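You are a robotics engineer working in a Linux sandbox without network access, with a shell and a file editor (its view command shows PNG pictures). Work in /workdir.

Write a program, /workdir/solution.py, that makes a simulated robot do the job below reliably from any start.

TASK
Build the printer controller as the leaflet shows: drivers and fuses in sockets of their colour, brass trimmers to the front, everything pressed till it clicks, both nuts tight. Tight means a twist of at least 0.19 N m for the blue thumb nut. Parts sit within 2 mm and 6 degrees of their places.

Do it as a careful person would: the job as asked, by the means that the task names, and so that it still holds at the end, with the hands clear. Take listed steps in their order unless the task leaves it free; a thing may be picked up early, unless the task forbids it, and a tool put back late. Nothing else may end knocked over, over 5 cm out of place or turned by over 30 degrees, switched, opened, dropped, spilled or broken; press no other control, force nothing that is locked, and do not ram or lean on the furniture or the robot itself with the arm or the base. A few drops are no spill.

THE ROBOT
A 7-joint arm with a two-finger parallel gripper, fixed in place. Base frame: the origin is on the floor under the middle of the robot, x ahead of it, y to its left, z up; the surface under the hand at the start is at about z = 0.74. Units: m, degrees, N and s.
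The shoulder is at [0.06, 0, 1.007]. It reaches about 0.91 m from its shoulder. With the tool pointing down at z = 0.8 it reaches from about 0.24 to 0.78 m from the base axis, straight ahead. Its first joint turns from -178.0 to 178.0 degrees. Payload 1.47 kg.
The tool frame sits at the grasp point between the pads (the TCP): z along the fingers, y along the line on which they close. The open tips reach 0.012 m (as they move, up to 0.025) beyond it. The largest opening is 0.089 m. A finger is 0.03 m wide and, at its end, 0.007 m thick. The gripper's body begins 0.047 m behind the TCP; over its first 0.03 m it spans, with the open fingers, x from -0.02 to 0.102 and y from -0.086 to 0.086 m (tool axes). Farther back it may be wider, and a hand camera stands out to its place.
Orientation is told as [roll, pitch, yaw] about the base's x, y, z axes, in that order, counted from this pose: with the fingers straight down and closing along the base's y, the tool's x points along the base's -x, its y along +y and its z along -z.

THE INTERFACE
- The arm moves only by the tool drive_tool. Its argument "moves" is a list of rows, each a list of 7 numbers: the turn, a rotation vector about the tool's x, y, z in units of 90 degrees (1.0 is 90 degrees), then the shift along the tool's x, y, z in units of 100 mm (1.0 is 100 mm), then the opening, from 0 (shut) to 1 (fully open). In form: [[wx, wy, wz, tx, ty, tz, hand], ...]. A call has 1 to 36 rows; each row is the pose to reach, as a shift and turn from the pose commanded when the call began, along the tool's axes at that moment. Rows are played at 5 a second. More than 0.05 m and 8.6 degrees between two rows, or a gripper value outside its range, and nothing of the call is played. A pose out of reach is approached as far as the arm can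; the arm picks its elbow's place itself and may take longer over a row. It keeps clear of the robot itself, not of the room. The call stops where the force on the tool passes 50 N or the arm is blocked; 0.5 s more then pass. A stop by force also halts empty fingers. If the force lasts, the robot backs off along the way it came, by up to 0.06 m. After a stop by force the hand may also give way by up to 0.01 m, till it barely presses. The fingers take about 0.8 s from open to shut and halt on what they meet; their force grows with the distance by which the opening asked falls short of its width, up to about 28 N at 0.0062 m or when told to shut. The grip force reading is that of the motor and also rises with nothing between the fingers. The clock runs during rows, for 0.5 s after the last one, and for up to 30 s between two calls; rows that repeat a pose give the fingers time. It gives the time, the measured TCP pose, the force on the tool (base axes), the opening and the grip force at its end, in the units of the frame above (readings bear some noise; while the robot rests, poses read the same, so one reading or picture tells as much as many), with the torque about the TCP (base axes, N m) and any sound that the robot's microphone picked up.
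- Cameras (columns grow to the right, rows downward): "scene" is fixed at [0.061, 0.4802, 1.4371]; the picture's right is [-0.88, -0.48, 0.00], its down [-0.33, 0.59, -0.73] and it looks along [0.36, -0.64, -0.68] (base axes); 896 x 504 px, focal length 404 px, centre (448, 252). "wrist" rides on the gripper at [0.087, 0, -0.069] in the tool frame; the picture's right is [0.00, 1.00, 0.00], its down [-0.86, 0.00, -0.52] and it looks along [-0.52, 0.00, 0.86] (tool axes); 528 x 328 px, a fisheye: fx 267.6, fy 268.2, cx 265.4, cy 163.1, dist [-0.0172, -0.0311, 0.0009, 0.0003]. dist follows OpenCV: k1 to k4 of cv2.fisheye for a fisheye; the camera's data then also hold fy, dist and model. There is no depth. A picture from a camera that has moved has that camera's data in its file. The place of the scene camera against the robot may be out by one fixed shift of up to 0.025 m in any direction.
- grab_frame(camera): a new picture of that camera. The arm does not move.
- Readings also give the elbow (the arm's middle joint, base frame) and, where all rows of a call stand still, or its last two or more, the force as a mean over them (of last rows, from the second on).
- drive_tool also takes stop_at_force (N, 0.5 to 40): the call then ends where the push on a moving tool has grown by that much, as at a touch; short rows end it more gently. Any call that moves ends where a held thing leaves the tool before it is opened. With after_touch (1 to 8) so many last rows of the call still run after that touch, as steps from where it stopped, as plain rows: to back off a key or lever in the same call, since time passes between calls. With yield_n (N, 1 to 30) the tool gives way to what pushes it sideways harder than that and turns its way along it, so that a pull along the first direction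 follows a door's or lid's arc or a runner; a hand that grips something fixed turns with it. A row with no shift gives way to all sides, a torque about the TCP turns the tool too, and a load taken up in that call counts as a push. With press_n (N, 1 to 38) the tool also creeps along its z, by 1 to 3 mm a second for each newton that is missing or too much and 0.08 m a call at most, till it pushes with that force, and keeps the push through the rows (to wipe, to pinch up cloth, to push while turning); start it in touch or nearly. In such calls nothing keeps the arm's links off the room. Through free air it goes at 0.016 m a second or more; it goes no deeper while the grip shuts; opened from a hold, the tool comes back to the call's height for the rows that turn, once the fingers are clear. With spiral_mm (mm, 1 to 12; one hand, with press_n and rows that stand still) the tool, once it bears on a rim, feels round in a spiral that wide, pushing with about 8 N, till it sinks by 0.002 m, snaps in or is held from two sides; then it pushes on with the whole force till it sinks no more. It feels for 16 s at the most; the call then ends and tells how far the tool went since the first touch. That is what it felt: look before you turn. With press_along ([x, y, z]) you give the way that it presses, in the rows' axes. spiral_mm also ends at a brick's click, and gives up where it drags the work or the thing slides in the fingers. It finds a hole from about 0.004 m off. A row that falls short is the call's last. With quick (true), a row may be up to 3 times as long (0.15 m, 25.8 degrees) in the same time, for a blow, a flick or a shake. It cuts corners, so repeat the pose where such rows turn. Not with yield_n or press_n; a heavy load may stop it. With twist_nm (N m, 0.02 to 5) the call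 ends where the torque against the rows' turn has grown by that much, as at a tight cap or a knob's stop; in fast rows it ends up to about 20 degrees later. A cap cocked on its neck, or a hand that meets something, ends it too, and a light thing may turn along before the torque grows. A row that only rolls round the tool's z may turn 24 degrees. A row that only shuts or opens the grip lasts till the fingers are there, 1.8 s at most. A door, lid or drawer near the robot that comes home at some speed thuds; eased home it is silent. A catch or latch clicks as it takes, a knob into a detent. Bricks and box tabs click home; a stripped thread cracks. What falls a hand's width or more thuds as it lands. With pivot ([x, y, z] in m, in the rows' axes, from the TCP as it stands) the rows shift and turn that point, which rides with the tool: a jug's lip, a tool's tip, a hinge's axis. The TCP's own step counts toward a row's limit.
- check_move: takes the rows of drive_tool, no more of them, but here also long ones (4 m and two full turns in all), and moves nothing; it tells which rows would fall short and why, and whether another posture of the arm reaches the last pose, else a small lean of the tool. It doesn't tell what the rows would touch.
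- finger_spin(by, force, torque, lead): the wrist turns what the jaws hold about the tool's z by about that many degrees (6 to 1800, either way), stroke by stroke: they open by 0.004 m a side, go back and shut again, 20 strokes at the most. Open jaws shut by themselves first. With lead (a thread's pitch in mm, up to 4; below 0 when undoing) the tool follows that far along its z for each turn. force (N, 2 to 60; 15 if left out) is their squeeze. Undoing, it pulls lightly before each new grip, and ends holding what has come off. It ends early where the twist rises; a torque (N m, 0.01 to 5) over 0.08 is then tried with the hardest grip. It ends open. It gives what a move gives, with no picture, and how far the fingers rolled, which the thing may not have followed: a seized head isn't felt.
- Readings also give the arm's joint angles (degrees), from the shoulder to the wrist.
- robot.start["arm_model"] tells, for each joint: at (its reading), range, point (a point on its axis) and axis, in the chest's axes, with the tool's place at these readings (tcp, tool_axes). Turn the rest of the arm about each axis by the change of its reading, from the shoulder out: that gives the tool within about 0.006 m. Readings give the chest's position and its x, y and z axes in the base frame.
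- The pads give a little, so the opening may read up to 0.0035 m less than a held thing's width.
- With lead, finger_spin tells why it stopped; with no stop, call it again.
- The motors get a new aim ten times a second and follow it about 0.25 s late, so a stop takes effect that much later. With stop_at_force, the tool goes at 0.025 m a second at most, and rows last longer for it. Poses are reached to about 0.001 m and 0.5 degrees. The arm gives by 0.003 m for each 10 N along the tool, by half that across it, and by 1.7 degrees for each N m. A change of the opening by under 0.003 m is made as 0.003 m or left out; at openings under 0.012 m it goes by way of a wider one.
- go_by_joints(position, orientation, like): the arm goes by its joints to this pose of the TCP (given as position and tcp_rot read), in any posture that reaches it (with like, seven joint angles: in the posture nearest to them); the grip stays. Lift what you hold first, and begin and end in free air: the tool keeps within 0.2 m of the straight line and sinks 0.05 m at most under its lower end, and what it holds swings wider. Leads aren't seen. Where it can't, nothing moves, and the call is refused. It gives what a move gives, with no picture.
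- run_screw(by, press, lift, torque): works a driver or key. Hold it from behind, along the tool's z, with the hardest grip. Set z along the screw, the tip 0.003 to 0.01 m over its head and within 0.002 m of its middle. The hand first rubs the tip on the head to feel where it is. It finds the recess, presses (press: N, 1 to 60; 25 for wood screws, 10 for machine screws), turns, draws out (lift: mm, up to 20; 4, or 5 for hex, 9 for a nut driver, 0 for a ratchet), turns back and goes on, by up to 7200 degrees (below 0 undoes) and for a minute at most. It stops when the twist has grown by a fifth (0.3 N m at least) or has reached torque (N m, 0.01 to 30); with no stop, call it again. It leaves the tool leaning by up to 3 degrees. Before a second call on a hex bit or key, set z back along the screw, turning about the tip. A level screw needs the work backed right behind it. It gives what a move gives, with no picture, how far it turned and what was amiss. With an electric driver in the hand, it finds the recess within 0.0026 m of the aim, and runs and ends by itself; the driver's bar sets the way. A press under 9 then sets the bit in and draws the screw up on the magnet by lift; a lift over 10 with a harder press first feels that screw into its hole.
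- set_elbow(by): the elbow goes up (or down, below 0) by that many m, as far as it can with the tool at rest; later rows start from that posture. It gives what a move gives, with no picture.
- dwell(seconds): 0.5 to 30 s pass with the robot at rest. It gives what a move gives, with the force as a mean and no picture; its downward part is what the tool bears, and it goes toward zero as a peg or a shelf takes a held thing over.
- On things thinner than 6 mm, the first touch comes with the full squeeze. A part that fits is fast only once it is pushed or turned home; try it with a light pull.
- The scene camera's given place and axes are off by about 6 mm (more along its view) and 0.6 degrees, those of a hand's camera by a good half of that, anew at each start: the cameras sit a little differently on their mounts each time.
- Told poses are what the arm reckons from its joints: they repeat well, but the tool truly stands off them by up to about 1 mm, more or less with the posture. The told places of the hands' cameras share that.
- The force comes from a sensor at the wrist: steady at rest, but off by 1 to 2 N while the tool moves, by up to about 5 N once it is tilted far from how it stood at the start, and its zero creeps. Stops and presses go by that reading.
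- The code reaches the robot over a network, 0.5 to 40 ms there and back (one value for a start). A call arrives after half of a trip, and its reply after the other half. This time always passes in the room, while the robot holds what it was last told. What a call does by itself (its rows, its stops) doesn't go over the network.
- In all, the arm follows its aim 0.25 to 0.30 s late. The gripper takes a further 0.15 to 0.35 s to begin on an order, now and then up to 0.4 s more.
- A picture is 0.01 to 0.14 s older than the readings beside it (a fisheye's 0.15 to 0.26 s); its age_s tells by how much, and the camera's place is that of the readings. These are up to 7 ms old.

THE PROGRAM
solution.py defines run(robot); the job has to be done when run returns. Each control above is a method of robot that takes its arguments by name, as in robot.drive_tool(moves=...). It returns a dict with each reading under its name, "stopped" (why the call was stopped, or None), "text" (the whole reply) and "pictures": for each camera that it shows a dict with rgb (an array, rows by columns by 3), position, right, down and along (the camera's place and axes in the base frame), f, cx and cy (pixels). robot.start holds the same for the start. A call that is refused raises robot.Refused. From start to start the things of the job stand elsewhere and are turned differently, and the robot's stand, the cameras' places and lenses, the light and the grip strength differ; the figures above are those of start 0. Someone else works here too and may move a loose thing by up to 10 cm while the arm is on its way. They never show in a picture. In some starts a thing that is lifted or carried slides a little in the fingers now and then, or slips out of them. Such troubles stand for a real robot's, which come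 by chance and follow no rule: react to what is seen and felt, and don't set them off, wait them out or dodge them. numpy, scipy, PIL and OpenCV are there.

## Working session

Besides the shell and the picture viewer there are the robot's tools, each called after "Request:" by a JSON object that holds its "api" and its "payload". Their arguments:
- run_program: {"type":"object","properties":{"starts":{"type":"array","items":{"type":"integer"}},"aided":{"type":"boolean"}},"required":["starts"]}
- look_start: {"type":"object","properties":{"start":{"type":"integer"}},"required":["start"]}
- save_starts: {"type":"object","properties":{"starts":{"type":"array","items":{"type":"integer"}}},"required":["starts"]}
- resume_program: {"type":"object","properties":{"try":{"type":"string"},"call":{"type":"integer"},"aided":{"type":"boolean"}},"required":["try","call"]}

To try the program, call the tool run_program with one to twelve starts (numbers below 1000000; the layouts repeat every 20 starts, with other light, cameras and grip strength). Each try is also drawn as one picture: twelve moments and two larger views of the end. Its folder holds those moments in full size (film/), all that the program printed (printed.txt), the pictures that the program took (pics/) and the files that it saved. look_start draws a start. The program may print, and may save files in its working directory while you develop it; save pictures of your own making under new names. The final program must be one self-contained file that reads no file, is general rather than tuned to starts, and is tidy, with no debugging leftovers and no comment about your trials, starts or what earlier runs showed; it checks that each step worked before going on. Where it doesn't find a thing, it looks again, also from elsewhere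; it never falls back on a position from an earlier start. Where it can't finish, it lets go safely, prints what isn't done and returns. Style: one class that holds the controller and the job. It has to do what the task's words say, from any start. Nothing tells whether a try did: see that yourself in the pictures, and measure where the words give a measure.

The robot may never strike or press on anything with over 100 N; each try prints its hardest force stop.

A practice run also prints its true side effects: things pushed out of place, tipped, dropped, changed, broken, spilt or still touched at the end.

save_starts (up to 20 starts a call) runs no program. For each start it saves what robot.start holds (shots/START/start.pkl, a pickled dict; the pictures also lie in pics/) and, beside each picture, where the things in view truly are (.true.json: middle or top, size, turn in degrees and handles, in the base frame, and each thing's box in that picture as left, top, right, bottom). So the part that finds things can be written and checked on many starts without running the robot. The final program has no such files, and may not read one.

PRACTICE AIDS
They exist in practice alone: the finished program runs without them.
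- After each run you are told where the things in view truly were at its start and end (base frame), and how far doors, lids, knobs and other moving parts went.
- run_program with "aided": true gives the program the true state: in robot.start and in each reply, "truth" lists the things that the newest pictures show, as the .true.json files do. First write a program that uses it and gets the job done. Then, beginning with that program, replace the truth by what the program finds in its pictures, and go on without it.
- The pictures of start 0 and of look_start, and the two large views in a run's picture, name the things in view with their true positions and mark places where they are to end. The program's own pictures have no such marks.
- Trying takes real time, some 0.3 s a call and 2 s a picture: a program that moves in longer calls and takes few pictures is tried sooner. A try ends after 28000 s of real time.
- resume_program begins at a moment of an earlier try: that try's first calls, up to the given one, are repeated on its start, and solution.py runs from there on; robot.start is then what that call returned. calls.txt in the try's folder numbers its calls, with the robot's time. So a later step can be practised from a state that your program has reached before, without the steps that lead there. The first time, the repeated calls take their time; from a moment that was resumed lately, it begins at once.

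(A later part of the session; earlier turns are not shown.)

Request:
{"api": "run_program", "payload": {"starts": [120,132,157,162,167,170,171,173,174,176,178,183], "aided": true}}

```text
start 120: the program ran to its end; ended at 2150 s after 1306 calls; force stops 0; side effects: none; picture: runs/039_start120/film.png
truly, at the start (base frame, m): controller cover middle [0.545, 0.011, 0.756], turned -92.0 degrees; controller board middle [0.279, 0.102, 0.757], turned -88.0 degrees; red stepper driver middle [0.311, -0.287, 0.746], turned -70.0 degrees; green stepper driver middle [0.274, -0.049, 0.746], turned -100.0 degrees; purple stepper driver middle [0.239, -0.215, 0.746], turned 168.0 degrees; white stepper driver middle [0.336, -0.143, 0.746], turned -100.0 degrees; blue stepper driver middle [0.279, -0.13, 0.746], turned -49.0 degrees; small heat sink middle [0.49, -0.131, 0.746], turned 117.0 degrees; small heat sink middle [0.574, -0.206, 0.746], turned 21.0 degrees; small heat sink middle [0.484, 0.078, 0.746], turned -46.0 degrees; small heat sink middle [0.279, -0.083, 0.746], turned 38.0 degrees; small heat sink middle [0.365, 0.045, 0.746], turned -71.0 degrees; radio module middle [0.221, -0.07, 0.747], turned -20.0 degrees; red fuse middle [0.425, 0.18, 0.755], turned -90.0 degrees; yellow fuse middle [0.381, 0.18, 0.755], turned -90.0 degrees; green terminal block middle [0.323, -0.037, 0.745], turned -179.0 degrees
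truly, at the end (base frame, m): controller cover middle [0.422, -0.024, 0.788], turned -90.0 degrees; controller board middle [0.423, -0.025, 0.756], turned -90.0 degrees; red stepper driver middle [0.437, 0.043, 0.761], turned -90.0 degrees; green stepper driver middle [0.437, 0.009, 0.761], turned -90.0 degrees; purple stepper driver middle [0.438, -0.025, 0.761], turned -90.0 degrees; white stepper driver middle [0.437, -0.059, 0.761], turned -90.0 degrees; blue stepper driver middle [0.438, -0.093, 0.761], turned -90.0 degrees; small heat sink middle [0.439, 0.009, 0.773], turned 90.0 degrees; small heat sink middle [0.44, -0.025, 0.773], turned 90.0 degrees; small heat sink middle [0.44, -0.093, 0.773], turned 90.0 degrees; small heat sink middle [0.439, 0.043, 0.773], turned 90.0 degrees; small heat sink middle [0.439, -0.059, 0.772], turned 90.0 degrees; cover fan middle [0.422, -0.024, 0.793], turned 0.0 degrees; blue thumb nut middle [0.423, 0.084, 0.794], turned -173.0 degrees; blue thumb nut middle [0.423, -0.133, 0.794], turned -59.0 degrees; cover rest middle [0.545, 0.011, 0.746], turned -92.0 degrees

start 132: the program ran to its end; ended at 2398 s after 1528 calls; force stops 0; side effects: none; picture: runs/039_start132/film.png
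truly, at the start (base frame, m): controller cover middle [0.396, 0.54, 0.756], turned -42.0 degrees; controller board middle [0.239, 0.415, 0.757], turned -47.0 degrees; red stepper driver middle [0.375, 0.188, 0.746], turned -44.0 degrees; green stepper driver middle [0.21, 0.334, 0.746], turned -60.0 degrees; purple stepper driver middle [0.44, 0.17, 0.746], turned -72.0 degrees; white stepper driver middle [0.379, 0.27, 0.746], turned -8.0 degrees; blue stepper driver middle [0.454, 0.25, 0.746], turned -22.0 degrees; small heat sink middle [0.136, 0.395, 0.746], turned -22.0 degrees; small heat sink middle [0.347, 0.292, 0.746], turned 60.0 degrees; small heat sink middle [0.363, 0.355, 0.746], turned 66.0 degrees; small heat sink middle [0.506, 0.302, 0.746], turned -76.0 degrees; small heat sink middle [0.413, 0.303, 0.746], turned 53.0 degrees; radio module middle [0.523, 0.185, 0.747], turned -166.0 degrees; red fuse middle [0.244, 0.569, 0.755], turned -45.0 degrees; yellow fuse middle [0.213, 0.538, 0.755], turned -45.0 degrees; green terminal block middle [0.369, 0.735, 0.745], turned 84.0 degrees
truly, at the end (base frame, m): controller cover middle [0.388, 0.422, 0.788], turned 135.0 degrees; controller board middle [0.387, 0.423, 0.756], turned -45.0 degrees; radio module middle [0.375, 0.41, 0.762], turned 135.0 degrees; yellow fuse middle [0.401, 0.384, 0.763], turned -45.0 degrees; green terminal block middle [0.427, 0.358, 0.764], turned 135.0 degrees; green terminal block middle [0.322, 0.462, 0.764], turned -45.0 degrees; cover fan middle [0.388, 0.422, 0.793], turned 45.0 degrees; blue thumb nut middle [0.311, 0.5, 0.794], turned -29.0 degrees; blue thumb nut middle [0.464, 0.346, 0.794], turned -130.0 degrees; cover rest middle [0.396, 0.54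, 0.746], turned -42.0 degrees; bed glue tube middle [0.564, 0.126, 0.782], turned -45.0 degrees; circuit board rest middle [0.239, 0.415, 0.746], turned -47.0 degrees; sensor case middle [0.513, 0.075, 0.764], turned -45.0 degrees; white tray middle [0.695, 0.2, 0.751], turned -45.0 degrees; leaflet middle [0.651, 0.588, 0.873], turned -44.0 degrees; rod oil bottle middle [0.621, 0.069, 0.784], turned -45.0 degrees
radio module: it slipped out of the fingers
fan: it is no longer where it was

start 157: the program ran to its end; ended at 2306 s after 1381 calls; force stops 0; side effects: none; picture: runs/039_start157/film.png
truly, at the start (base frame, m): controller cover middle [0.376, 0.548, 0.756], turned -38.0 degrees; controller board middle [0.206, 0.409, 0.757], turned -46.0 degrees; red stepper driver middle [0.493, 0.183, 0.746], turned -38.0 degrees; green stepper driver middle [0.305, 0.279, 0.746], turned -34.0 degrees; purple stepper driver middle [0.414, 0.224, 0.746], turned 67.0 degrees; white stepper driver middle [0.345, 0.345, 0.746], turned -64.0 degrees; blue stepper driver middle [0.395, 0.185, 0.746], turned -79.0 degrees; small heat sink middle [0.491, 0.285, 0.746], turned -81.0 degrees; small heat sink middle [0.603, 0.302, 0.746], turned 151.0 degrees; small heat sink middle [0.36, 0.249, 0.746], turned 63.0 degrees; small heat sink middle [0.297, 0.398, 0.746], turned 160.0 degrees; small heat sink middle [0.313, 0.235, 0.746], turned -179.0 degrees; radio module middle [0.505, 0.244, 0.747], turned 18.0 degrees; red fuse middle [0.244, 0.569, 0.755], turned -45.0 degrees; yellow fuse middle [0.199, 0.518, 0.744], turned 12.0 degrees; green terminal block middle [0.218, 0.303, 0.745], turned -56.0 degrees
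truly, at the end (base frame, m): controller cover middle [0.387, 0.422, 0.788], turned 135.0 degrees; controller board middle [0.387, 0.423, 0.756], turned -45.0 degrees; radio module middle [0.375, 0.41, 0.763], turned 135.0 degrees; red fuse middle [0.348, 0.436, 0.764], turned -45.0 degrees; yellow fuse middle [0.401, 0.384, 0.764], turned 135.0 degrees; green terminal block middle [0.322, 0.462, 0.764], turned -45.0 degrees; green terminal block middle [0.427, 0.358, 0.764], turned 135.0 degrees; cover fan middle [0.387, 0.422, 0.793], turned 135.0 degrees; blue thumb nut middle [0.464, 0.346, 0.794], turned -120.0 degrees; blue thumb nut middle [0.311, 0.5, 0.794], turned 49.0 degrees; cover rest middle [0.376, 0.548, 0.746], turned -38.0 degrees; bed glue tube middle [0.564, 0.126, 0.782], turned -45.0 degrees; circuit board rest middle [0.206, 0.409, 0.746], turned -46.0 degrees; sensor case middle [0.513, 0.075, 0.764], turned -45.0 degrees; white tray middle [0.695, 0.2, 0.751], turned -45.0 degrees; rod oil bottle middle [0.621, 0.069, 0.784], turned -45.0 degrees
yellow fuse: a finger met something

start 162: the program ran to its end; ended at 3322 s after 2130 calls; force stops 1, the hardest at 50 N; side effects: none; picture: runs/039_start162/film.png
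truly, at the start (base frame, m): controller cover middle [0.521, 0.096, 0.756], turned -88.0 degrees; controller board middle [0.264, 0.191, 0.757], turned -87.0 degrees; red stepper driver middle [0.268, -0.095, 0.746], turned -101.0 degrees; green stepper driver middle [0.287, 0.053, 0.746], turned -151.0 degrees; purple stepper driver middle [0.229, -0.164, 0.746], turned -80.0 degrees; white stepper driver middle [0.24, -0.009, 0.746], turned -69.0 degrees; blue stepper driver middle [0.309, -0.054, 0.746], turned -90.0 degrees; small heat sink middle [0.307, -0.123, 0.746], turned -179.0 degrees; small heat sink middle [0.528, -0.163, 0.746], turned -62.0 degrees; small heat sink middle [0.345, 0.09, 0.746], turned -159.0 degrees; small heat sink middle [0.284, -0.187, 0.746], turned 84.0 degrees; small heat sink middle [0.461, 0.054, 0.746], turned -14.0 degrees; radio module middle [0.487, -0.121, 0.747], turned -45.0 degrees; red fuse middle [0.425, 0.28, 0.755], turned -90.0 degrees; yellow fuse middle [0.381, 0.28, 0.755], turned -90.0 degrees; green terminal block middle [0.585, 0.237, 0.745], turned 173.0 degrees
truly, at the end (base frame, m): controller cover middle [0.422, 0.075, 0.788], turned 90.0 degrees; controller board middle [0.423, 0.075, 0.756], turned -90.0 degrees; red stepper driver middle [0.437, 0.143, 0.761], turned -90.0 degrees; green stepper driver middle [0.437, 0.109, 0.761], turned -90.0 degrees; purple stepper driver middle [0.437, 0.075, 0.761], turned -90.0 degrees; white stepper driver middle [0.437, 0.041, 0.761], turned -90.0 degrees; blue stepper driver middle [0.437, 0.007, 0.761], turned -90.0 degrees; small heat sink middle [0.439, 0.109, 0.773], turned -90.0 degrees; small heat sink middle [0.439, 0.041, 0.772], turned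 -90.0 degrees; small heat sink middle [0.439, 0.007, 0.772], turned -90.0 degrees; small heat sink middle [0.439, 0.075, 0.773], turned 90.0 degrees; small heat sink middle [0.439, 0.143, 0.772], turned 90.0 degrees; cover fan middle [0.422, 0.075, 0.793], turned -180.0 degrees; blue thumb nut middle [0.423, -0.033, 0.794], turned -113.0 degrees; blue thumb nut middle [0.423, 0.184, 0.794], turned 58.0 degrees; cover rest middle [0.521, 0.096, 0.746], turned -88.0 degrees
heat sink: it is no longer where it was
heat sink: it slipped out of the fingers
terminal block: it slipped out of the fingers
terminal block: a finger met something
terminal block: it is no longer where it was

start 167: the program ran to its end; ended at 3028 s after 1928 calls; force stops 0; side effects: none; picture: runs/039_start167/film.png
truly, at the start (base frame, m): controller cover middle [0.479, 0.505, 0.756], turned -42.0 degrees; controller board middle [0.204, 0.373, 0.757], turned -41.0 degrees; red stepper driver middle [0.453, 0.172, 0.746], turned -80.0 degrees; green stepper driver middle [0.308, 0.292, 0.746], turned -29.0 degrees; purple stepper driver middle [0.414, 0.149, 0.746], turned -42.0 degrees; white stepper driver middle [0.365, 0.207, 0.746], turned -165.0 degrees; blue stepper driver middle [0.53, 0.197, 0.746], turned -74.0 degrees; small heat sink middle [0.422, 0.2, 0.746], turned 147.0 degrees; small heat sink middle [0.529, 0.256, 0.746], turned -10.0 degrees; small heat sink middle [0.271, 0.399, 0.746], turned -129.0 degrees; small heat sink middle [0.407, 0.317, 0.746], turned 7.0 degrees; small heat sink middle [0.542, 0.12, 0.746], turned 46.0 degrees; radio module middle [0.551, 0.35, 0.747], turned -128.0 degrees; red fuse middle [0.279, 0.534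, 0.755], turned -45.0 degrees; yellow fuse middle [0.238, 0.528, 0.745], turned 123.0 degrees; green terminal block middle [0.315, 0.594, 0.745], turned 30.0 degrees
truly, at the end (base frame, m): controller cover middle [0.423, 0.386, 0.788], turned 135.0 degrees; controller board middle [0.423, 0.387, 0.756], turned -45.0 degrees; radio module middle [0.41, 0.375, 0.761], turned 135.0 degrees; red fuse middle [0.384, 0.401, 0.764], turned -45.0 degrees; yellow fuse middle [0.436, 0.348, 0.764], turned 135.0 degrees; green terminal block middle [0.462, 0.322, 0.764], turned -46.0 degrees; green terminal block middle [0.358, 0.427, 0.764], turned 134.0 degrees; cover fan middle [0.423, 0.386, 0.793], turned 135.0 degrees; blue thumb nut middle [0.5, 0.311, 0.794], turned 97.0 degrees; blue thumb nut middle [0.346, 0.464, 0.794], turned -166.0 degrees; cover rest middle [0.479, 0.505, 0.746], turned -42.0 degrees; bed glue tube middle [0.6, 0.091, 0.782], turned -45.0 degrees; sensor case middle [0.549, 0.04, 0.764], turned -45.0 degrees; white tray middle [0.73, 0.165, 0.751], turned -45.0 degrees; leaflet middle [0.702, 0.552, 0.873], turned -57.0 degrees; circuit board rest middle [0.204, 0.373, 0.746], turned -41.0 degrees
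green driver: it slipped out of the fingers
green driver: the grip missed it
blue driver: it slipped out of the fingers
heat sink: it slipped out of the fingers
terminal block: it slipped out of the fingers
terminal block: it slipped out of the fingers

start 170: the program ran to its end; ended at 3053 s after 1841 calls; force stops 0; side effects: none; picture: runs/039_start170/film.png
truly, at the start (base frame, m): controller cover middle [0.325, 0.587, 0.756], turned -50.0 degrees; controller board middle [0.108, 0.474, 0.757], turned -38.0 degrees; red stepper driver middle [0.286, 0.307, 0.746], turned -10.0 degrees; green stepper driver middle [0.212, 0.392, 0.746], turned -18.0 degrees; purple stepper driver middle [0.281, 0.203, 0.746], turned -14.0 degrees; white stepper driver middle [0.187, 0.3, 0.746], turned -7.0 degrees; blue stepper driver middle [0.332, 0.228, 0.746], turned -16.0 degrees; small heat sink middle [0.262, 0.361, 0.746], turned 112.0 degrees; small heat sink middle [0.47, 0.428, 0.746], turned -179.0 degrees; small heat sink middle [0.304, 0.254, 0.746], turned 19.0 degrees; small heat sink middle [0.303, 0.383, 0.746], turned 77.0 degrees; small heat sink middle [0.493, 0.381, 0.746], turned 141.0 degrees; radio module middle [0.515, 0.437, 0.747], turned 47.0 degrees; red fuse middle [0.138, 0.605, 0.755], turned -45.0 degrees; yellow fuse middle [0.107, 0.573, 0.755], turned -45.0 degrees; green terminal block middle [0.203, 0.707, 0.745], turned 149.0 degrees
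truly, at the end (base frame, m): controller cover middle [0.281, 0.457, 0.788], turned 135.0 degrees; controller board middle [0.281, 0.458, 0.756], turned -45.0 degrees; red stepper driver middle [0.244, 0.517, 0.761], turned -45.0 degrees; green stepper driver middle [0.268, 0.492, 0.761], turned -45.0 degrees; purple stepper driver middle [0.292, 0.468, 0.761], turned -45.0 degrees; white stepper driver middle [0.316, 0.444, 0.761], turned -45.0 degrees; blue stepper driver middle [0.34, 0.42, 0.761], turned -45.0 degrees; radio module middle [0.269, 0.445, 0.761], turned 135.0 degrees; cover fan middle [0.281, 0.457, 0.793], turned -45.0 degrees; blue thumb nut middle [0.358, 0.381, 0.794], turned 22.0 degrees; blue thumb nut middle [0.205, 0.535, 0.794], turned -112.0 degrees; cover rest middle [0.325, 0.587, 0.746], turned -50.0 degrees; bed glue tube middle [0.458, 0.161, 0.782], turned -45.0 degrees; circuit board rest middle [0.108, 0.474, 0.746], turned -38.0 degrees; sensor case middle [0.407, 0.11, 0.764], turned -45.0 degrees; leaflet middle [0.521, 0.627, 0.873], turned -48.0 degrees
yellow fuse: it is no longer where it was

start 171: the program ran to its end; ended at 3353 s after 2028 calls; force stops 0; side effects: none; picture: runs/039_start171/film.png
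truly, at the start (base frame, m): controller cover middle [0.626, 0.004, 0.756], turned -107.0 degrees; controller board middle [0.315, 0.078, 0.757], turned -102.0 degrees; red stepper driver middle [0.352, -0.11, 0.746], turned -122.0 degrees; green stepper driver middle [0.313, -0.055, 0.746], turned -90.0 degrees; purple stepper driver middle [0.303, -0.186, 0.746], turned -70.0 degrees; white stepper driver middle [0.415, -0.159, 0.746], turned 5.0 degrees; blue stepper driver middle [0.289, -0.107, 0.746], turned -122.0 degrees; small heat sink middle [0.326, -0.317, 0.746], turned -163.0 degrees; small heat sink middle [0.429, 0.126, 0.746], turned 136.0 degrees; small heat sink middle [0.459, -0.207, 0.746], turned 0.0 degrees; small heat sink middle [0.409, 0.055, 0.746], turned 98.0 degrees; small heat sink middle [0.49, -0.186, 0.746], turned -126.0 degrees; radio module middle [0.384, -0.205, 0.747], turned 161.0 degrees; red fuse middle [0.495, 0.181, 0.745], turned -141.0 degrees; yellow fuse middle [0.446, 0.164, 0.747], turned 22.0 degrees; green terminal block middle [0.53, 0.0, 0.745], turned 5.0 degrees
truly, at the end (base frame, m): controller cover middle [0.472, -0.024, 0.788], turned -90.0 degrees; controller board middle [0.473, -0.025, 0.756], turned -90.0 degrees; red stepper driver middle [0.487, 0.043, 0.761], turned -90.0 degrees; green stepper driver middle [0.487, 0.009, 0.761], turned -90.0 degrees; purple stepper driver middle [0.488, -0.025, 0.761], turned -90.0 degrees; white stepper driver middle [0.487, -0.059, 0.761], turned -90.0 degrees; blue stepper driver middle [0.488, -0.093, 0.761], turned -90.0 degrees; small heat sink middle [0.49, -0.093, 0.773], turned -90.0 degrees; small heat sink middle [0.489, 0.043, 0.773], turned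 90.0 degrees; small heat sink middle [0.489, -0.059, 0.772], turned -90.0 degrees; small heat sink middle [0.489, 0.009, 0.773], turned 90.0 degrees; small heat sink middle [0.49, -0.025, 0.773], turned 90.0 degrees; cover fan middle [0.472, -0.024, 0.793], turned -180.0 degrees; blue thumb nut middle [0.473, -0.133, 0.794], turned 162.0 degrees; blue thumb nut middle [0.473, 0.084, 0.794], turned -161.0 degrees; cover rest middle [0.626, 0.004, 0.746], turned -107.0 degrees
green driver: it slipped out of the fingers
heat sink: it slipped out of the fingers
red fuse: it slipped out of the fingers
red fuse: nothing was felt at its place

start 173: the program ran to its end; ended at 4289 s after 2777 calls; force stops 0; side effects: none; picture: runs/039_start173/film.png
truly, at the start (base frame, m): controller cover middle [0.557, 0.045, 0.756], turned -94.0 degrees; controller board middle [0.325, 0.064, 0.757], turned -88.0 degrees; red stepper driver middle [0.326, -0.09, 0.746], turned -123.0 degrees; green stepper driver middle [0.31, -0.135, 0.746], turned 65.0 degrees; purple stepper driver middle [0.316, -0.322, 0.746], turned -97.0 degrees; white stepper driver middle [0.251, -0.044, 0.746], turned -93.0 degrees; blue stepper driver middle [0.269, -0.141, 0.746], turned -88.0 degrees; small heat sink middle [0.235, -0.262, 0.746], turned -14.0 degrees; small heat sink middle [0.302, -0.231, 0.746], turned 85.0 degrees; small heat sink middle [0.504, -0.274, 0.746], turned 90.0 degrees; small heat sink middle [0.25, -0.2, 0.746], turned -81.0 degrees; small heat sink middle [0.268, -0.081, 0.746], turned 48.0 degrees; radio module middle [0.594, -0.204, 0.747], turned -19.0 degrees; red fuse middle [0.535, 0.197, 0.743], turned 127.0 degrees; yellow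 fuse middle [0.244, 0.16, 0.743], turned 37.0 degrees; green terminal block middle [0.248, 0.062, 0.745], turned -107.0 degrees
truly, at the end (base frame, m): controller cover middle [0.422, -0.025, 0.788], turned -90.0 degrees; controller board middle [0.423, -0.025, 0.756], turned -90.0 degrees; red stepper driver middle [0.438, 0.043, 0.761], turned -90.0 degrees; green stepper driver middle [0.438, 0.009, 0.761], turned -90.0 degrees; purple stepper driver middle [0.438, -0.025, 0.761], turned -90.0 degrees; white stepper driver middle [0.437, -0.059, 0.761], turned -90.0 degrees; blue stepper driver middle [0.437, -0.093, 0.761], turned -90.0 degrees; small heat sink middle [0.439, -0.093, 0.773], turned 90.0 degrees; small heat sink middle [0.44, 0.043, 0.773], turned 89.0 degrees; small heat sink middle [0.44, -0.025, 0.773], turned 90.0 degrees; small heat sink middle [0.44, -0.059, 0.773], turned -91.0 degrees; small heat sink middle [0.44, 0.009, 0.773], turned 90.0 degrees; radio module middle [0.405, -0.025, 0.762], turned 90.0 degrees; cover fan middle [0.422, -0.025, 0.793], turned 180.0 degrees; blue thumb nut middle [0.423, -0.134, 0.794], turned -119.0 degrees; blue thumb nut middle [0.423, 0.084, 0.794], turned -130.0 degrees
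green driver: it is no longer where it was
purple driver: it slipped out of the fingers
purple driver: it is no longer where it was
red fuse: a pose is out of reach
red fuse: a pose is out of reach
red fuse: a pose is out of reach
red fuse: a pose is out of reach
red fuse: a pose is out of reach
red fuse: a pose is out of reach
red fuse: a pose is out of reach
red fuse: a pose is out of reach
red fuse: a pose is out of reach
red fuse: a pose is out of reach
terminal block: it slipped out of the fingers

start 174: the program ran to its end; ended at 2206 s after 1317 calls; force stops 0; side effects: none; picture: runs/039_start174/film.png
truly, at the start (base frame, m): controller cover middle [0.594, 0.025, 0.756], turned -90.0 degrees; controller board middle [0.349, 0.149, 0.757], turned -88.0 degrees; red stepper driver middle [0.374, -0.166, 0.746], turned -80.0 degrees; green stepper driver middle [0.365, -0.004, 0.746], turned -82.0 degrees; purple stepper driver middle [0.281, -0.204, 0.746], turned -82.0 degrees; white stepper driver middle [0.394, -0.051, 0.746], turned -72.0 degrees; blue stepper driver middle [0.317, 0.0, 0.746], turned -92.0 degrees; small heat sink middle [0.411, -0.111, 0.746], turned -111.0 degrees; small heat sink middle [0.317, -0.147, 0.746], turned 34.0 degrees; small heat sink middle [0.5, -0.218, 0.746], turned -112.0 degrees; small heat sink middle [0.535, -0.121, 0.746], turned 62.0 degrees; small heat sink middle [0.419, -0.012, 0.746], turned -99.0 degrees; radio module middle [0.417, 0.027, 0.747], turned 96.0 degrees; red fuse middle [0.475, 0.23, 0.755], turned -90.0 degrees; yellow fuse middle [0.446, 0.239, 0.747], turned -77.0 degrees; green terminal block middle [0.52, 0.174, 0.745], turned -58.0 degrees
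truly, at the end (base frame, m): controller cover middle [0.472, 0.025, 0.788], turned 90.0 degrees; controller board middle [0.473, 0.025, 0.756], turned -90.0 degrees; red stepper driver middle [0.487, 0.093, 0.761], turned -90.0 degrees; green stepper driver middle [0.487, 0.059, 0.761], turned -90.0 degrees; purple stepper driver middle [0.487, 0.025, 0.761], turned -90.0 degrees; white stepper driver middle [0.488, -0.009, 0.761], turned -90.0 degrees; blue stepper driver middle [0.488, -0.043, 0.761], turned -90.0 degrees; cover fan middle [0.472, 0.025, 0.793], turned -90.0 degrees; blue thumb nut middle [0.473, -0.083, 0.794], turned 102.0 degrees; blue thumb nut middle [0.473, 0.134, 0.794], turned -58.0 degrees; cover rest middle [0.594, 0.025, 0.746], turned -90.0 degrees; bed glue tube middle [0.388, -0.31, 0.782], turned -90.0 degrees; circuit board rest middle [0.349, 0.149, 0.746], turned -88.0 degrees; sensor case middle [0.316, -0.31, 0.764], turned -90.0 degrees; white tray middle [0.533, -0.35, 0.751], turned -90.0 degrees; leaflet middle [0.77, -0.004, 0.873], turned -85.0 degrees

start 176: the program ran to its end; ended at 2380 s after 1478 calls; force stops 0; side effects: none; picture: runs/039_start176/film.png
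truly, at the start (base frame, m): controller cover middle [0.624, 0.029, 0.756], turned -84.0 degrees; controller board middle [0.327, 0.158, 0.757], turned -101.0 degrees; red stepper driver middle [0.362, -0.223, 0.746], turned -97.0 degrees; green stepper driver middle [0.405, 0.085, 0.746], turned -83.0 degrees; purple stepper driver middle [0.312, -0.144, 0.746], turned -49.0 degrees; white stepper driver middle [0.311, -0.038, 0.746], turned -77.0 degrees; blue stepper driver middle [0.288, 0.016, 0.746], turned -85.0 degrees; small heat sink middle [0.316, -0.226, 0.746], turned 156.0 degrees; small heat sink middle [0.511, 0.187, 0.746], turned -20.0 degrees; small heat sink middle [0.266, -0.196, 0.746], turned 121.0 degrees; small heat sink middle [0.558, -0.103, 0.746], turned 108.0 degrees; small heat sink middle [0.543, -0.2, 0.746], turned 96.0 degrees; radio module middle [0.394, -0.085, 0.747], turned -162.0 degrees; red fuse middle [0.475, 0.23, 0.755], turned -90.0 degrees; yellow fuse middle [0.431, 0.23, 0.755], turned -90.0 degrees; green terminal block middle [0.607, 0.177, 0.745], turned -163.0 degrees
truly, at the end (base frame, m): controller cover middle [0.472, 0.025, 0.788], turned 90.0 degrees; controller board middle [0.473, 0.025, 0.756], turned -90.0 degrees; red stepper driver middle [0.487, 0.093, 0.761], turned -90.0 degrees; green stepper driver middle [0.487, 0.059, 0.761], turned -90.0 degrees; purple stepper driver middle [0.487, 0.025, 0.761], turned -90.0 degrees; white stepper driver middle [0.487, -0.009, 0.761], turned -90.0 degrees; blue stepper driver middle [0.488, -0.043, 0.761], turned -90.0 degrees; small heat sink middle [0.49, -0.043, 0.773], turned 90.0 degrees; small heat sink middle [0.489, 0.025, 0.773], turned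 91.0 degrees; small heat sink middle [0.489, 0.059, 0.772], turned 90.0 degrees; small heat sink middle [0.489, -0.009, 0.772], turned -90.0 degrees; small heat sink middle [0.489, 0.093, 0.773], turned 90.0 degrees; cover fan middle [0.472, 0.025, 0.793], turned -180.0 degrees; blue thumb nut middle [0.473, -0.083, 0.794], turned -147.0 degrees; blue thumb nut middle [0.473, 0.134, 0.794], turned 76.0 degrees; cover rest middle [0.624, 0.029, 0.746], turned -84.0 degrees
terminal block: it slipped out of the fingers

start 178: the program ran to its end; ended at 2340 s after 1412 calls; force stops 0; side effects: none; picture: runs/039_start178/film.png
truly, at the start (base frame, m): controller cover middle [0.59, -0.009, 0.756], turned -86.0 degrees; controller board middle [0.323, 0.091, 0.757], turned -84.0 degrees; red stepper driver middle [0.365, -0.223, 0.746], turned -105.0 degrees; green stepper driver middle [0.392, -0.16, 0.746], turned -104.0 degrees; purple stepper driver middle [0.384, -0.31, 0.746], turned -94.0 degrees; white stepper driver middle [0.279, -0.049, 0.746], turned -87.0 degrees; blue stepper driver middle [0.351, -0.179, 0.746], turned -114.0 degrees; small heat sink middle [0.52, -0.131, 0.746], turned 90.0 degrees; small heat sink middle [0.526, -0.086, 0.746], turned -96.0 degrees; small heat sink middle [0.333, -0.121, 0.746], turned 98.0 degrees; small heat sink middle [0.298, -0.172, 0.746], turned 176.0 degrees; small heat sink middle [0.66, -0.15, 0.746], turned 166.0 degrees; radio module middle [0.391, -0.266, 0.747], turned 131.0 degrees; red fuse middle [0.475, 0.18, 0.755], turned -90.0 degrees; yellow fuse middle [0.431, 0.18, 0.755], turned -90.0 degrees; green terminal block middle [0.391, -0.063, 0.745], turned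 -150.0 degrees
truly, at the end (base frame, m): controller cover middle [0.472, -0.025, 0.788], turned -90.0 degrees; controller board middle [0.473, -0.025, 0.756], turned -90.0 degrees; red stepper driver middle [0.487, 0.043, 0.761], turned -90.0 degrees; green stepper driver middle [0.487, 0.009, 0.761], turned -90.0 degrees; purple stepper driver middle [0.488, -0.025, 0.761], turned -90.0 degrees; white stepper driver middle [0.488, -0.059, 0.761], turned -90.0 degrees; blue stepper driver middle [0.488, -0.093, 0.761], turned -90.0 degrees; small heat sink middle [0.489, 0.043, 0.773], turned 90.0 degrees; small heat sink middle [0.49, -0.025, 0.773], turned -90.0 degrees; small heat sink middle [0.489, 0.009, 0.773], turned 89.0 degrees; small heat sink middle [0.49, -0.059, 0.773], turned 90.0 degrees; small heat sink middle [0.49, -0.093, 0.773], turned 90.0 degrees; cover fan middle [0.472, -0.025, 0.793], turned 90.0 degrees; blue thumb nut middle [0.473, -0.133, 0.794], turned 159.0 degrees; blue thumb nut middle [0.473, 0.084, 0.794], turned -161.0 degrees; cover rest middle [0.59, -0.009, 0.746], turned -86.0 degrees
heat sink: it slipped out of the fingers

start 183: the program ran to its end; ended at 2174 s after 1548 calls; force stops 0; side effects: none; picture: runs/039_start183/film.png
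truly, at the start (base frame, m): controller cover middle [0.479, 0.51, 0.756], turned -45.0 degrees; controller board middle [0.192, 0.389, 0.757], turned -48.0 degrees; red stepper driver middle [0.532, 0.226, 0.746], turned -28.0 degrees; green stepper driver middle [0.296, 0.292, 0.746], turned -47.0 degrees; purple stepper driver middle [0.443, 0.124, 0.746], turned -31.0 degrees; white stepper driver middle [0.396, 0.313, 0.746], turned -65.0 degrees; blue stepper driver middle [0.369, 0.254, 0.746], turned -51.0 degrees; small heat sink middle [0.454, 0.449, 0.746], turned -3.0 degrees; small heat sink middle [0.526, 0.332, 0.746], turned 140.0 degrees; small heat sink middle [0.554, 0.383, 0.746], turned 107.0 degrees; small heat sink middle [0.596, 0.329, 0.746], turned -67.0 degrees; small heat sink middle [0.271, 0.238, 0.746], turned -176.0 degrees; radio module middle [0.366, 0.516, 0.747], turned 69.0 degrees; red fuse middle [0.244, 0.569, 0.755], turned -45.0 degrees; yellow fuse middle [0.213, 0.538, 0.755], turned -45.0 degrees; green terminal block middle [0.249, 0.462, 0.745], turned -30.0 degrees
truly, at the end (base frame, m): controller cover middle [0.388, 0.424, 0.796], turned 134.0 degrees; controller board middle [0.387, 0.423, 0.756], turned -45.0 degrees; green stepper driver middle [0.374, 0.457, 0.761], turned -45.0 degrees; small heat sink middle [0.375, 0.459, 0.773], turned 135.0 degrees; radio module middle [0.375, 0.41, 0.761], turned 135.0 degrees; red fuse middle [0.348, 0.436, 0.763], turned -45.0 degrees; yellow fuse middle [0.401, 0.384, 0.764], turned -45.0 degrees; green terminal block middle [0.427, 0.358, 0.764], turned 135.0 degrees; green terminal block middle [0.322, 0.462, 0.764], turned -45.0 degrees; cover fan middle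 [0.448, 0.229, 0.745], turned -31.0 degrees; blue thumb nut middle [0.587, 0.41, 0.746], turned 67.0 degrees; blue thumb nut middle [0.646, 0.358, 0.746], turned -42.0 degrees; sensor case middle [0.513, 0.075, 0.764], turned -45.0 degrees; bed glue tube middle [0.564, 0.126, 0.782], turned -45.0 degrees; grease pot middle [0.57, 0.018, 0.765], turned -45.0 degrees; rod oil bottle middle [0.621, 0.069, 0.784], turned -45.0 degrees
cover: it slipped out of the fingers
cover: it was not found
cover: it was not found
cover: it was not found
FAILED cover
```

```bash
cd /workdir; ./nt 039 183 16 220 | head -70; echo ------; ./nt 039 157 13 220 | sed -n 1,14p
```

```text
==== checkpoint 16 call 1266 real 2790 sim 612
inspect cover [479.1 508.7 752.8 -1.9 0.9 -44.7] 0.62
grip cover [-0.0 0.0 17.7 180.0 0.0 0.0] cost 373 373 w 58.2 gap 63.2 direct
hover [479.0 509.1 752.1 -0.1 0.8 -44.9] 0.7 'off' [-0.2 0.3]
short -0.2
truth in hand [0.5 0.8 -19. ] tilt 4 yaw -1
in hand 0.06 11.13 [0.2 -0.5 0.4] [0. -3.3 -0.2] 0.47 91.79 [-0.4 0.5 -11. ] [-0.2 -2.2 -0.6] gap -58.1
TROUBLE cover it slipped out of the fingers
TROUBLE cover it was not found
TROUBLE cover it was not found
TROUBLE cover it was not found
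FAILED cover
------
==== checkpoint 13 call 910 real 934 sim 449
ranked radio module 0.81 [505.2 243.9]
inspect radio module [504.9 243.5 739.2 1.1 0.0 108.0] 0.78 0.83 True
grip radio module [-0.0 0.0 30.9 -180.0 0.0 -90.0] cost 777 777 w 15.2 gap 25.2 direct
hover [505.3 243.6 739.9 0.0 0.0 108.1] 0.86 'off' [0.1 0. ]
short 0.3
truth in hand [0.2 -0.1 0.2] tilt 0 yaw -90
in hand 0.9 14.26 [1. 0.1 -0.1] [-0. -3. -0.] 0.91 14.44 [0.3 0.1 0.2] [0. -1.7 -0.1] gap 0.0
touched [0.1 -0.5 5.7] seat yaw in tool -90
offered [0.2 -0.6 4.5]
pecked [-0. -0.6 3.7] 0.8
pressed [0.3 -0. 0.8] True
==== checkpoint 14 call 954 real 973 sim 472
ranked terminal block 1.01 [227.5 308.4]
```

```bash
cd /workdir; ./nt 039 173 11 200 | sed -n 1,80p; echo -----; grep -n "passe\|stopped\|50 N" runs/039_start162/log.txt | cut -c1-260 | head
```

```text
==== checkpoint 11 call 1373 real 1768 sim 625
ranked red fuse 1.02 [526.6 192.0]
inspect red fuse [527.7 191.3 741.0 83.2 -2.8 127.7] 0.77 0.84 True
 truth [-0.2 -0.1 0.9] 127.0 90
grip red fuse [0.2 26.0 11.2 180.0 -78.0 -90.0] cost 1148 748 w 18.8 gap 28.8 
hover [527.6 191.4 741.0 83.2 -2.8 125.8] 0.71 'off' [-0.1 0.1]
short 0.1
put down [562.8 -144.8 742.1 83.2 -2.8 -180.0] cost -906 touch -1.1
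inspect red fuse [564.1 -144.9 741.6 87.9 -0.3 -179.5] 0.77 0.96 True
 truth [-0. 0.4 0.6] -179.0 90
grip red fuse [0.0 23.7 26.9 180.0 30.0 90.0] cost 0 0 w 18.8 gap 28.8 slanted direct
hover [563.7 -145.0 742.4 90.0 -0.0 179.9] 0.79 'off' [-0.4 -0.1]
slant touch -0.6762966108246893
short 0.1
travel failed True
travel failed True
TROUBLE red fuse a pose is out of reach
put down [340.8 -168.2 742.5 90.0 -0.0 180.0] cost -907 touch 0.8
ranked red fuse 1.35 [340.8 -168.2]
inspect red fuse [340.8 -169.3 741.9 89.1 0.2 179.9] 0.83 0.81 True
 truth [0.2 0.8 0.6] -180.0 90
grip red fuse [0.0 23.7 26.9 180.0 30.0 90.0] cost 0 0 w 18.8 gap 28.8 slanted direct
hover [340.9 -169.0 742.4 90.0 0.0 -179.7] 0.89 'off' [0.1 0.3]
slant touch -0.6799569714481812
short 0.2
travel failed True
travel failed True
TROUBLE red fuse a pose is out of reach
put down [294.2 -225.7 742.5 90.0 0.0 165.0] cost -884 touch -0.9
ranked red fuse 1.35 [294.2 -225.7]
inspect red fuse [293.9 -225.3 741.6 87.5 0.4 164.4] 0.8 0.97 True
 truth [0.6 0.2 0.6] 165.0 90
grip red fuse [0.0 23.7 26.9 180.0 30.0 90.0] cost 0 0 w 18.8 gap 28.8 slanted direct
hover [293.8 -225.0 742.4 90.0 -0.0 164.5] 0.82 'off' [-0.1 0.3]
slant touch -0.3820647948047373
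short 0.3
travel failed True
travel failed True
TROUBLE red fuse a pose is out of reach
put down [318.7 -198.1 742.5 90.0 -0.0 -180.0] cost -872 touch -0.5
ranked red fuse 1.35 [318.7 -198.1]
inspect red fuse [319.4 -197.2 742.3 88.2 -1.2 179.6] 0.87 0.82 True
 truth [-0.5 0.7 0.5] 180.0 90
grip red fuse [0.0 23.7 26.9 -180.0 30.0 90.0] cost 0 0 w 18.8 gap 28.8 slanted direct
hover [319.4 -197.1 742.5 90.0 -0.0 179.5] 0.85 'off' [0. 0.1]
slant touch -0.6461184698257627
short -0.1
travel failed True
travel failed True
TROUBLE red fuse a pose is out of reach
put down [303.7 -284.8 742.5 90.0 -0.0 150.0] cost -893 touch -1.0
ranked red fuse 1.35 [303.7 -284.8]
inspect red fuse [303.8 -285.0 741.5 87.6 -0.9 149.2] 0.79 0.96 True
 truth [0.2 0.7 0.5] 150.0 90
grip red fuse [0.0 23.7 26.9 180.0 30.0 90.0] cost 0 0 w 18.8 gap 28.8 slanted direct
hover [304.3 -284.7 742.5 90.0 -0.0 150.6] 0.88 'off' [0.4 0.2]
slant touch -0.6974787737183963
short 0.4
travel failed True
travel failed True
TROUBLE red fuse a pose is out of reach
put down [332.4 -147.8 742.5 90.0 -0.0 165.0] cost -882 touch -0.2
ranked red fuse 1.35 [332.4 -147.8]
inspect red fuse [332.7 -147.8 741.9 88.4 -0.3 163.8] 0.87 0.84 True
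 truth [-0.3 0.7 0.5] 164.0 90
grip red fuse [0.0 23.7 26.9 180.0 30.0 90.0] cost 0 0 w 18.8 gap 28.8 slanted direct
hover [332.8 -147.3 742.5 90.0 -0.0 164.8] 0.82 'off' [0.1 0.5]
slant touch -0.6979335182616397
short 0.5
travel failed True
travel failed True
TROUBLE red fuse a pose is out of reach
put down [324.6 -258.1 742.5 90.0 -0.0 -180.0] cost -829 touch -0.7
ranked red fuse 1.35 [324.6 -258.1]
inspect red fuse [324.5 -257.9 741.9 86.9 -0.6 179.9] 0.78 0.96 True
 truth [0.5 0.4 0.5] 180.0 90
grip red fuse [0.0 23.7 26.9 -180.0 30.0 90.0] cost 0 0 w 18.8 gap 28.8 slanted direct
hover [324.5 -258.0 742.5 90.0 -0.0 -179.6] 0.87 'off' [-0. -0.1]
slant touch -0.8317699219055896
short -0.7
-----
84:169 creep<put_down 15 3 347.6 142.4 767.9 [-8.1, -0.7, -165.2] F [0.0, 0.4, 0.3] g 21.3 q7 -11 stopped in row 14: TOUCH
112:212 creep<put_down 15 3 351.0 216.8 769.2 [0.0, -12.0, -150.1] F [0.0, 0.6, 0.4] g 13.2 q7 10 stopped in row 13: TOUCH
155:267 creep<feel 23 4 423.0 83.9 776.8 [0.1, 0.0, 89.8] F [-0.1, 0.8, 1.2] g 52.5 q7 108 stopped in row 20: TOUCH
200:334 creep<feel 23 4 438.2 142.8 787.3 [0.1, 0.3, -90.0] F [-0.5, 0.5, 1.3] g 20.4 q7 -80 stopped in row 20: TOUCH
235:376 creep<feel 23 4 438.1 105.0 787.3 [-0.4, 0.1, -90.4] F [-0.3, 0.4, 1.5] g 20.4 q7 -84 stopped in row 19: TOUCH
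248:390 creep<feel 15 4 440.2 110.4 792.2 [0.1, -0.2, -90.3] F [-0.4, 0.1, 1.5] g 0.0 q7 -81 stopped in row 14: TOUCH
277:423 creep<feel 24 4 438.3 75.3 786.9 [0.3, 0.1, 179.9] F [-0.6, -0.1, 1.1] g 15.3 q7 7 stopped in row 20: TOUCH
289:435 creep<feel 16 4 440.4 75.9 792.3 [-0.2, -0.1, -90.1] F [-0.6, 0.2, 1.2] g 0.0 q7 -82 stopped in row 13: TOUCH
320:473 creep<feel 24 4 437.6 41.7 787.0 [-0.2, 0.0, 179.8] F [-0.5, 0.3, 0.9] g 15.3 q7 53 stopped in row 21: TOUCH
355:514 creep<feel 23 4 437.9 7.1 787.4 [-0.3, -0.1, 89.6] F [-0.3, 0.3, 0.5] g 20.4 q7 92 stopped in row 19: TOUCH
```

View /workdir/runs/039_start183/film.png

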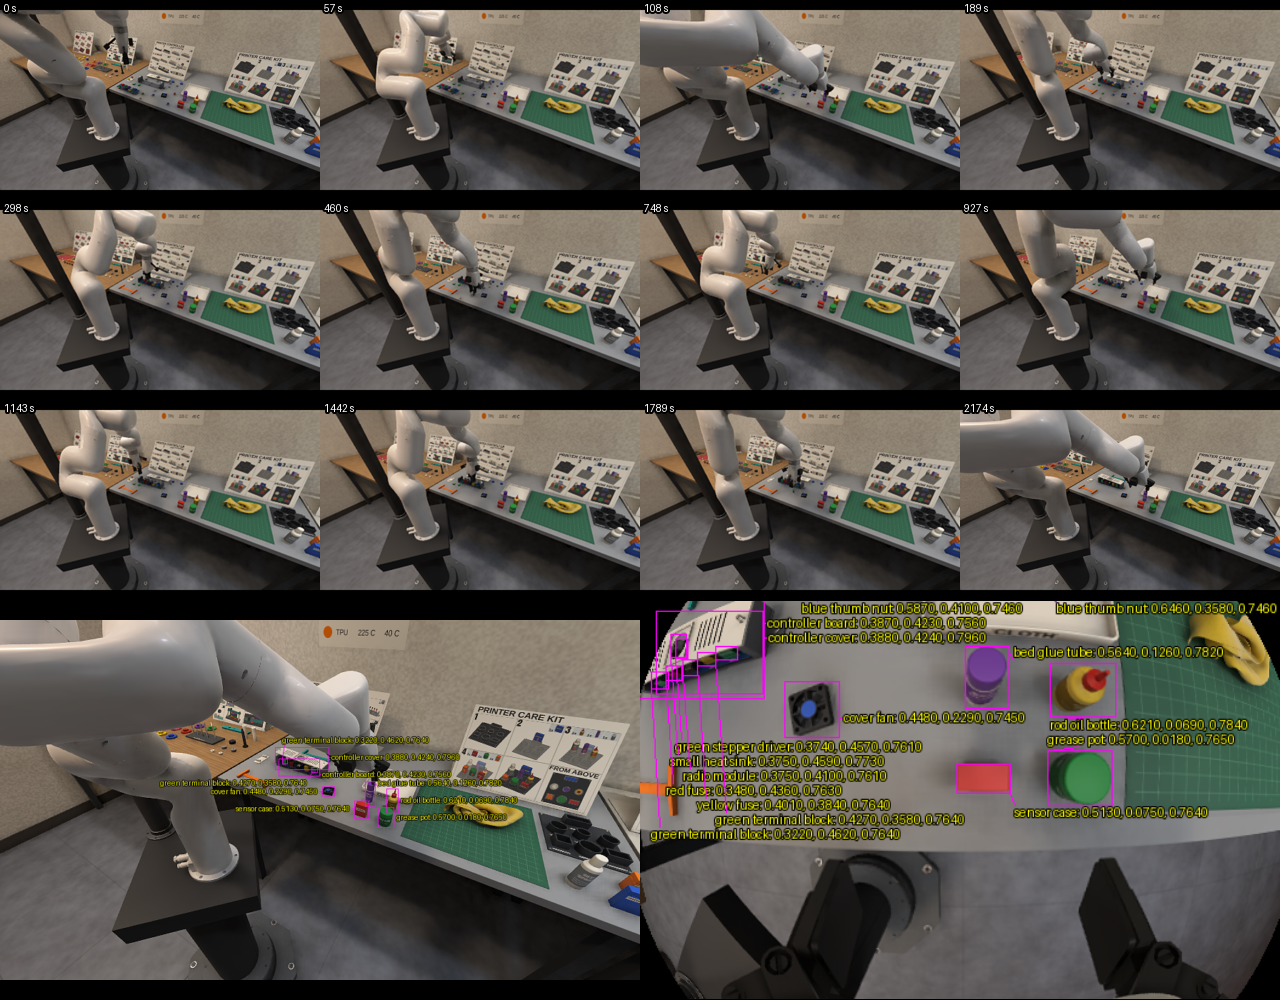

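```bash
cd /workdir; grep -n "" runs/039_start183/log.txt | sed -n '/checkpoint 16/,$p' | cut -d: -f2- | cut -c1-230 | sed -n 1,48p; echo; grep -v "^#" runs/039_start173/log.txt | awk '$1>1440 && $1<1490' | cut -c1-250; grep -n "force\|block" runs/039_start162/log.txt | grep -v "^[0-9]*:#" | cut -c1-300 | head
```

```text
# ==== checkpoint 16 call 1266 real 2790 sim 612
1269 follow<travel 7 472.6 510.2 866.0 [0.0, -0.2, 120.5] F [0.7, 0.3, -0.5] g 88.8 q7 113
1271 picture 171 close_views<inspect<_logged_inspect
1274 follow<travel 22 480.4 510.0 885.2 [0.0, 0.2, -105.9] F [0.7, 0.3, -0.5] g 88.8 q7 -12
1275 follow<travel 13 483.6 510.4 866.0 [0.2, -0.2, -30.0] F [0.5, 0.2, -0.2] g 88.8 q7 -83
1277 picture 172 close_views<inspect<_logged_inspect
# inspect cover ([479.1, 508.7, 752.8, -1.9, 0.9, -44.7], (0.62))
# grip cover [-0.0, 0.0, 17.7, 180.0, 0.0, 0.0] cost 373 373 w 58.2 gap 63.2  direct
1280 follow<travel 22 480.7 509.7 881.6 [0.0, -0.2, -166.4] F [0.6, 0.5, -0.6] g 62.9 q7 44
1281 follow<travel 12 479.4 507.9 788.9 [0.3, -0.3, 135.5] F [0.6, 0.0, -0.7] g 62.9 q7 98
1283 picture 173 look_again<take<fetch
# hover ([479.0, 509.1, 752.1, -0.1, 0.8, -44.9], (0.7), 'off', ([-0.2,  0.3]))
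1284 follow<settle 1 478.4 508.9 789.3 [-0.1, -0.5, 135.0] F [0.7, 0.0, -0.3] g 62.9 q7 99
1286 follow<settle 1 479.9 508.9 788.6 [0.1, -1.0, 135.0] F [0.6, 0.2, -0.4] g 62.9 q7 98
1288 creep<take 10 5 479.1 508.9 769.6 [0.1, -1.0, 135.0] F [0.8, 0.2, -0.2] g 62.9 q7 98
# short -0.2
1290 set_gap<take 3 479.1 509.0 769.9 [0.1, -1.0, 135.0] F [0.7, 0.2, -0.1] g 58.1 q7 98
1291 creep<take 5 6 479.2 509.5 782.0 [0.1, -1.0, 135.0] F [0.4, 0.3, -1.1] g 58.1 q7 98
1293 follow<travel 22 413.9 450.3 841.2 [0.1, -0.1, -98.5] F [0.8, 0.2, -0.8] g 58.1 q7 -16
1294 follow<travel 9 387.3 423.7 829.4 [-0.1, -0.4, -45.1] F [0.5, 0.2, -1.0] g 57.1 q7 -63
1296 picture 174 check_hold<offer<insert
# truth in hand [  0.5   0.8 -19. ] tilt 4 yaw -1
# in hand ((0.06), (11.13), ([ 0.2, -0.5,  0.4]), ([ 0. , -3.3, -0.2])) ((0.47), (91.79), ([ -0.4,   0.5, -11. ]), ([-0.2, -2.2, -0.6])) gap -58.1
1297 follow<offer 1 387.0 423.2 831.7 [0.0, 0.3, -44.5] F [0.8, 0.3, -0.5] g 0.0 q7 -64 stopped in row 1: the held thing left the tool; the commanded pose is now the measured one
# TROUBLE cover it slipped out of the fingers
1299 set_gap<recover 3 387.4 423.3 832.0 [0.0, 0.4, -44.6] F [0.7, 0.4, -0.3] g 0.0 q7 -64
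1300 follow<lift 4 387.2 423.0 861.7 [0.1, 0.4, -44.6] F [0.7, 0.3, -0.5] g 0.0 q7 -66
1303 follow<travel 18 254.1 682.4 887.1 [0.1, 25.0, -134.9] F [0.7, 0.2, -0.5] g 88.8 q7 55
1305 picture 175 go_see<survey<locate
1308 follow<travel 6 361.7 576.1 887.9 [0.1, 25.0, -134.9] F [0.3, 0.2, -0.6] g 88.8 q7 43
1310 picture 176 go_see<survey<locate
1313 follow<travel 6 467.9 470.1 887.5 [-0.1, 25.0, -134.7] F [0.3, 0.1, -0.4] g 88.8 q7 22
1315 picture 177 go_see<survey<locate
1318 follow<travel 6 573.1 364.5 888.1 [0.0, 25.1, -135.1] F [0.6, 0.4, -0.3] g 88.8 q7 1
1320 picture 178 go_see<survey<locate
1323 follow<travel 6 679.9 259.4 886.3 [-0.2, 24.8, -134.8] F [0.8, 0.4, -0.5] g 88.8 q7 -18
1325 picture 179 go_see<survey<locate
1328 follow<travel 6 580.7 159.3 887.4 [-0.1, 24.9, -134.8] F [0.8, 0.5, -0.2] g 88.8 q7 -42
1330 picture 180 go_see<survey<locate
1333 follow<travel 6 475.8 265.8 888.0 [-0.1, 25.0, -135.0] F [0.4, 0.4, -0.5] g 88.8 q7 -32
1335 picture 181 go_see<survey<locate
1338 follow<travel 6 368.5 371.2 887.4 [0.0, 25.0, -134.9] F [0.7, 0.2, -0.3] g 88.8 q7 -8
1340 picture 182 go_see<survey<locate
1342 follow<mend_posture 6 327.9 323.6 959.7 [0.4, 25.3, -134.8] F [0.5, 0.3, -0.2] g 88.8 q7 -21
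# mend [  5. -34.  46. 149.  38.  35. -22.]
1343 mend_posture<go_see go_by_joints [0.3285608077275606, 0.32291654115687574, 0.9599999999999999] [0, 0, np.float64(-134.97783052838463)] [np.float64(50.25063398652965), -15, 0, 130, 0, 60, np.float64(5.228464514914265)] 328.8 3
1347 follow<travel 7 262.3 476.9 886.8 [0.1, 24.9, -134.8] F [0.5, 0.4, -0.4] g 88.8 q7 49
1349 picture 183 go_see<survey<locate

1441 check travel<offer row 15 (row 15: the arm would meet the robot's body; short by 0.123 m and 0.0 degrees; another posture of the ar
1443 follow<mend_posture 3 468.9 -95.8 959.7 [0.1, 0.1, 89.7] F [0.2, 0.1, -0.4] g 18.8 q7 77
1444 mend_posture<travel go_by_joints [0.46892683380616246, -0.09580628681494342, 0.96] [0, 0, np.float64(89.69991273349308)] [np.float64(-13.185837205415895), -15, 0, 130, 0, 60, np.float64(77.11425006109101)] 468.9 -95.8 959.7 [0.1, 0.1, 89.7] F [0
1447 follow<lift 4 469.3 -95.4 990.1 [0.1, 0.1, 89.7] F [0.3, -0.1, -0.7] g 18.8 q7 77
1451 follow<travel 16 341.7 -141.2 777.2 [-0.1, 60.1, 90.0] F [0.5, 0.2, -0.4] g 18.8 q7 166
1452 creep<put_down 15 3 340.9 -141.0 767.9 [-0.1, 60.0, 89.9] F [0.4, 0.1, 0.2] g 18.8 q7 168 stopped in row 13: TOUCH
1454 set_gap<release 3 340.9 -141.1 767.9 [0.0, 60.0, 89.9] F [0.4, -0.1, -0.5] g 28.0 q7 168
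1455 follow<lift 4 340.7 -141.1 797.9 [-0.1, 60.0, 89.9] F [0.5, 0.0, -0.8] g 28.0 q7 162
1458 follow<travel 11 338.5 -143.7 815.6 [0.0, 0.1, 90.2] F [0.3, -0.2, -0.3] g 88.8 q7 70
1460 picture 199 close_views<inspect<_logged_inspect
1463 follow<travel 22 335.8 -169.4 815.5 [0.0, 0.0, -138.8] F [0.2, -0.3, -0.2] g 88.8 q7 -57
1464 follow<travel 4 335.2 -173.0 815.1 [0.0, 0.0, -120.2] F [0.1, 0.0, -0.4] g 88.8 q7 -75
1466 picture 200 close_views<inspect<_logged_inspect
1469 follow<travel 22 340.6 -146.1 842.1 [22.7, 48.4, 119.0] F [0.5, 0.1, -0.6] g 28.3 q7 126
1470 follow<travel 4 340.8 -142.0 797.8 [-0.1, 60.0, 90.0] F [0.1, 0.4, -0.5] g 28.3 q7 162
1472 picture 201 look_again<take<fetch
1473 follow<settle 1 341.4 -142.0 797.0 [0.1, 59.9, 90.3] F [0.5, -0.2, -0.7] g 28.3 q7 162
1475 follow<settle 1 340.5 -142.0 797.0 [0.1, 59.9, 90.3] F [0.5, 0.1, -0.4] g 28.3 q7 162
1477 creep<take 12 5 340.4 -142.5 769.5 [0.1, 59.9, 90.3] F [0.3, -0.1, -0.3] g 28.3 q7 167
1478 creep<take 10 3 340.4 -142.3 765.5 [0.1, 59.9, 90.3] F [0.4, 0.1, -0.2] g 28.3 q7 168 stopped in row 9: TOUCH
1480 follow<settle 1 341.2 -141.9 765.7 [-0.1, 60.3, 90.1] F [0.1, -0.2, -0.1] g 28.3 q7 168
1482 follow<settle 1 340.2 -142.4 766.6 [0.1, 59.9, 90.2] F [0.3, 0.0, -0.4] g 28.3 q7 168
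1485 set_gap<take 3 340.3 -142.2 766.5 [0.1, 59.9, 90.3] F [0.4, 0.0, -0.3] g 18.8 q7 168
1486 creep<take 5 6 340.6 -142.3 778.4 [0.0, 59.9, 90.2] F [0.4, 0.2, -0.7] g 18.8 q7 166
1487 check travel<offer row 15 (row 15: joint 4 at its end (1 is at the shoulder); short by 0.076 m and 0.0 degrees; another posture of 
1488 check travel<offer row 8 (row 8: the arm would meet the robot's body; short by 0.124 m and 0.0 degrees; another posture of the arm 
999:1511 press<insert 6 26 2 404.9 75.2 786.5 [-0.1, 0.6, 179.9] F [0.5, 0.3, 0.5] g 20.4 q7 12 heard: snap stopped in row 2: the force on the tool passed its limit at 50 N (the readings are from after the stop); the commanded pose is now the measured one
```

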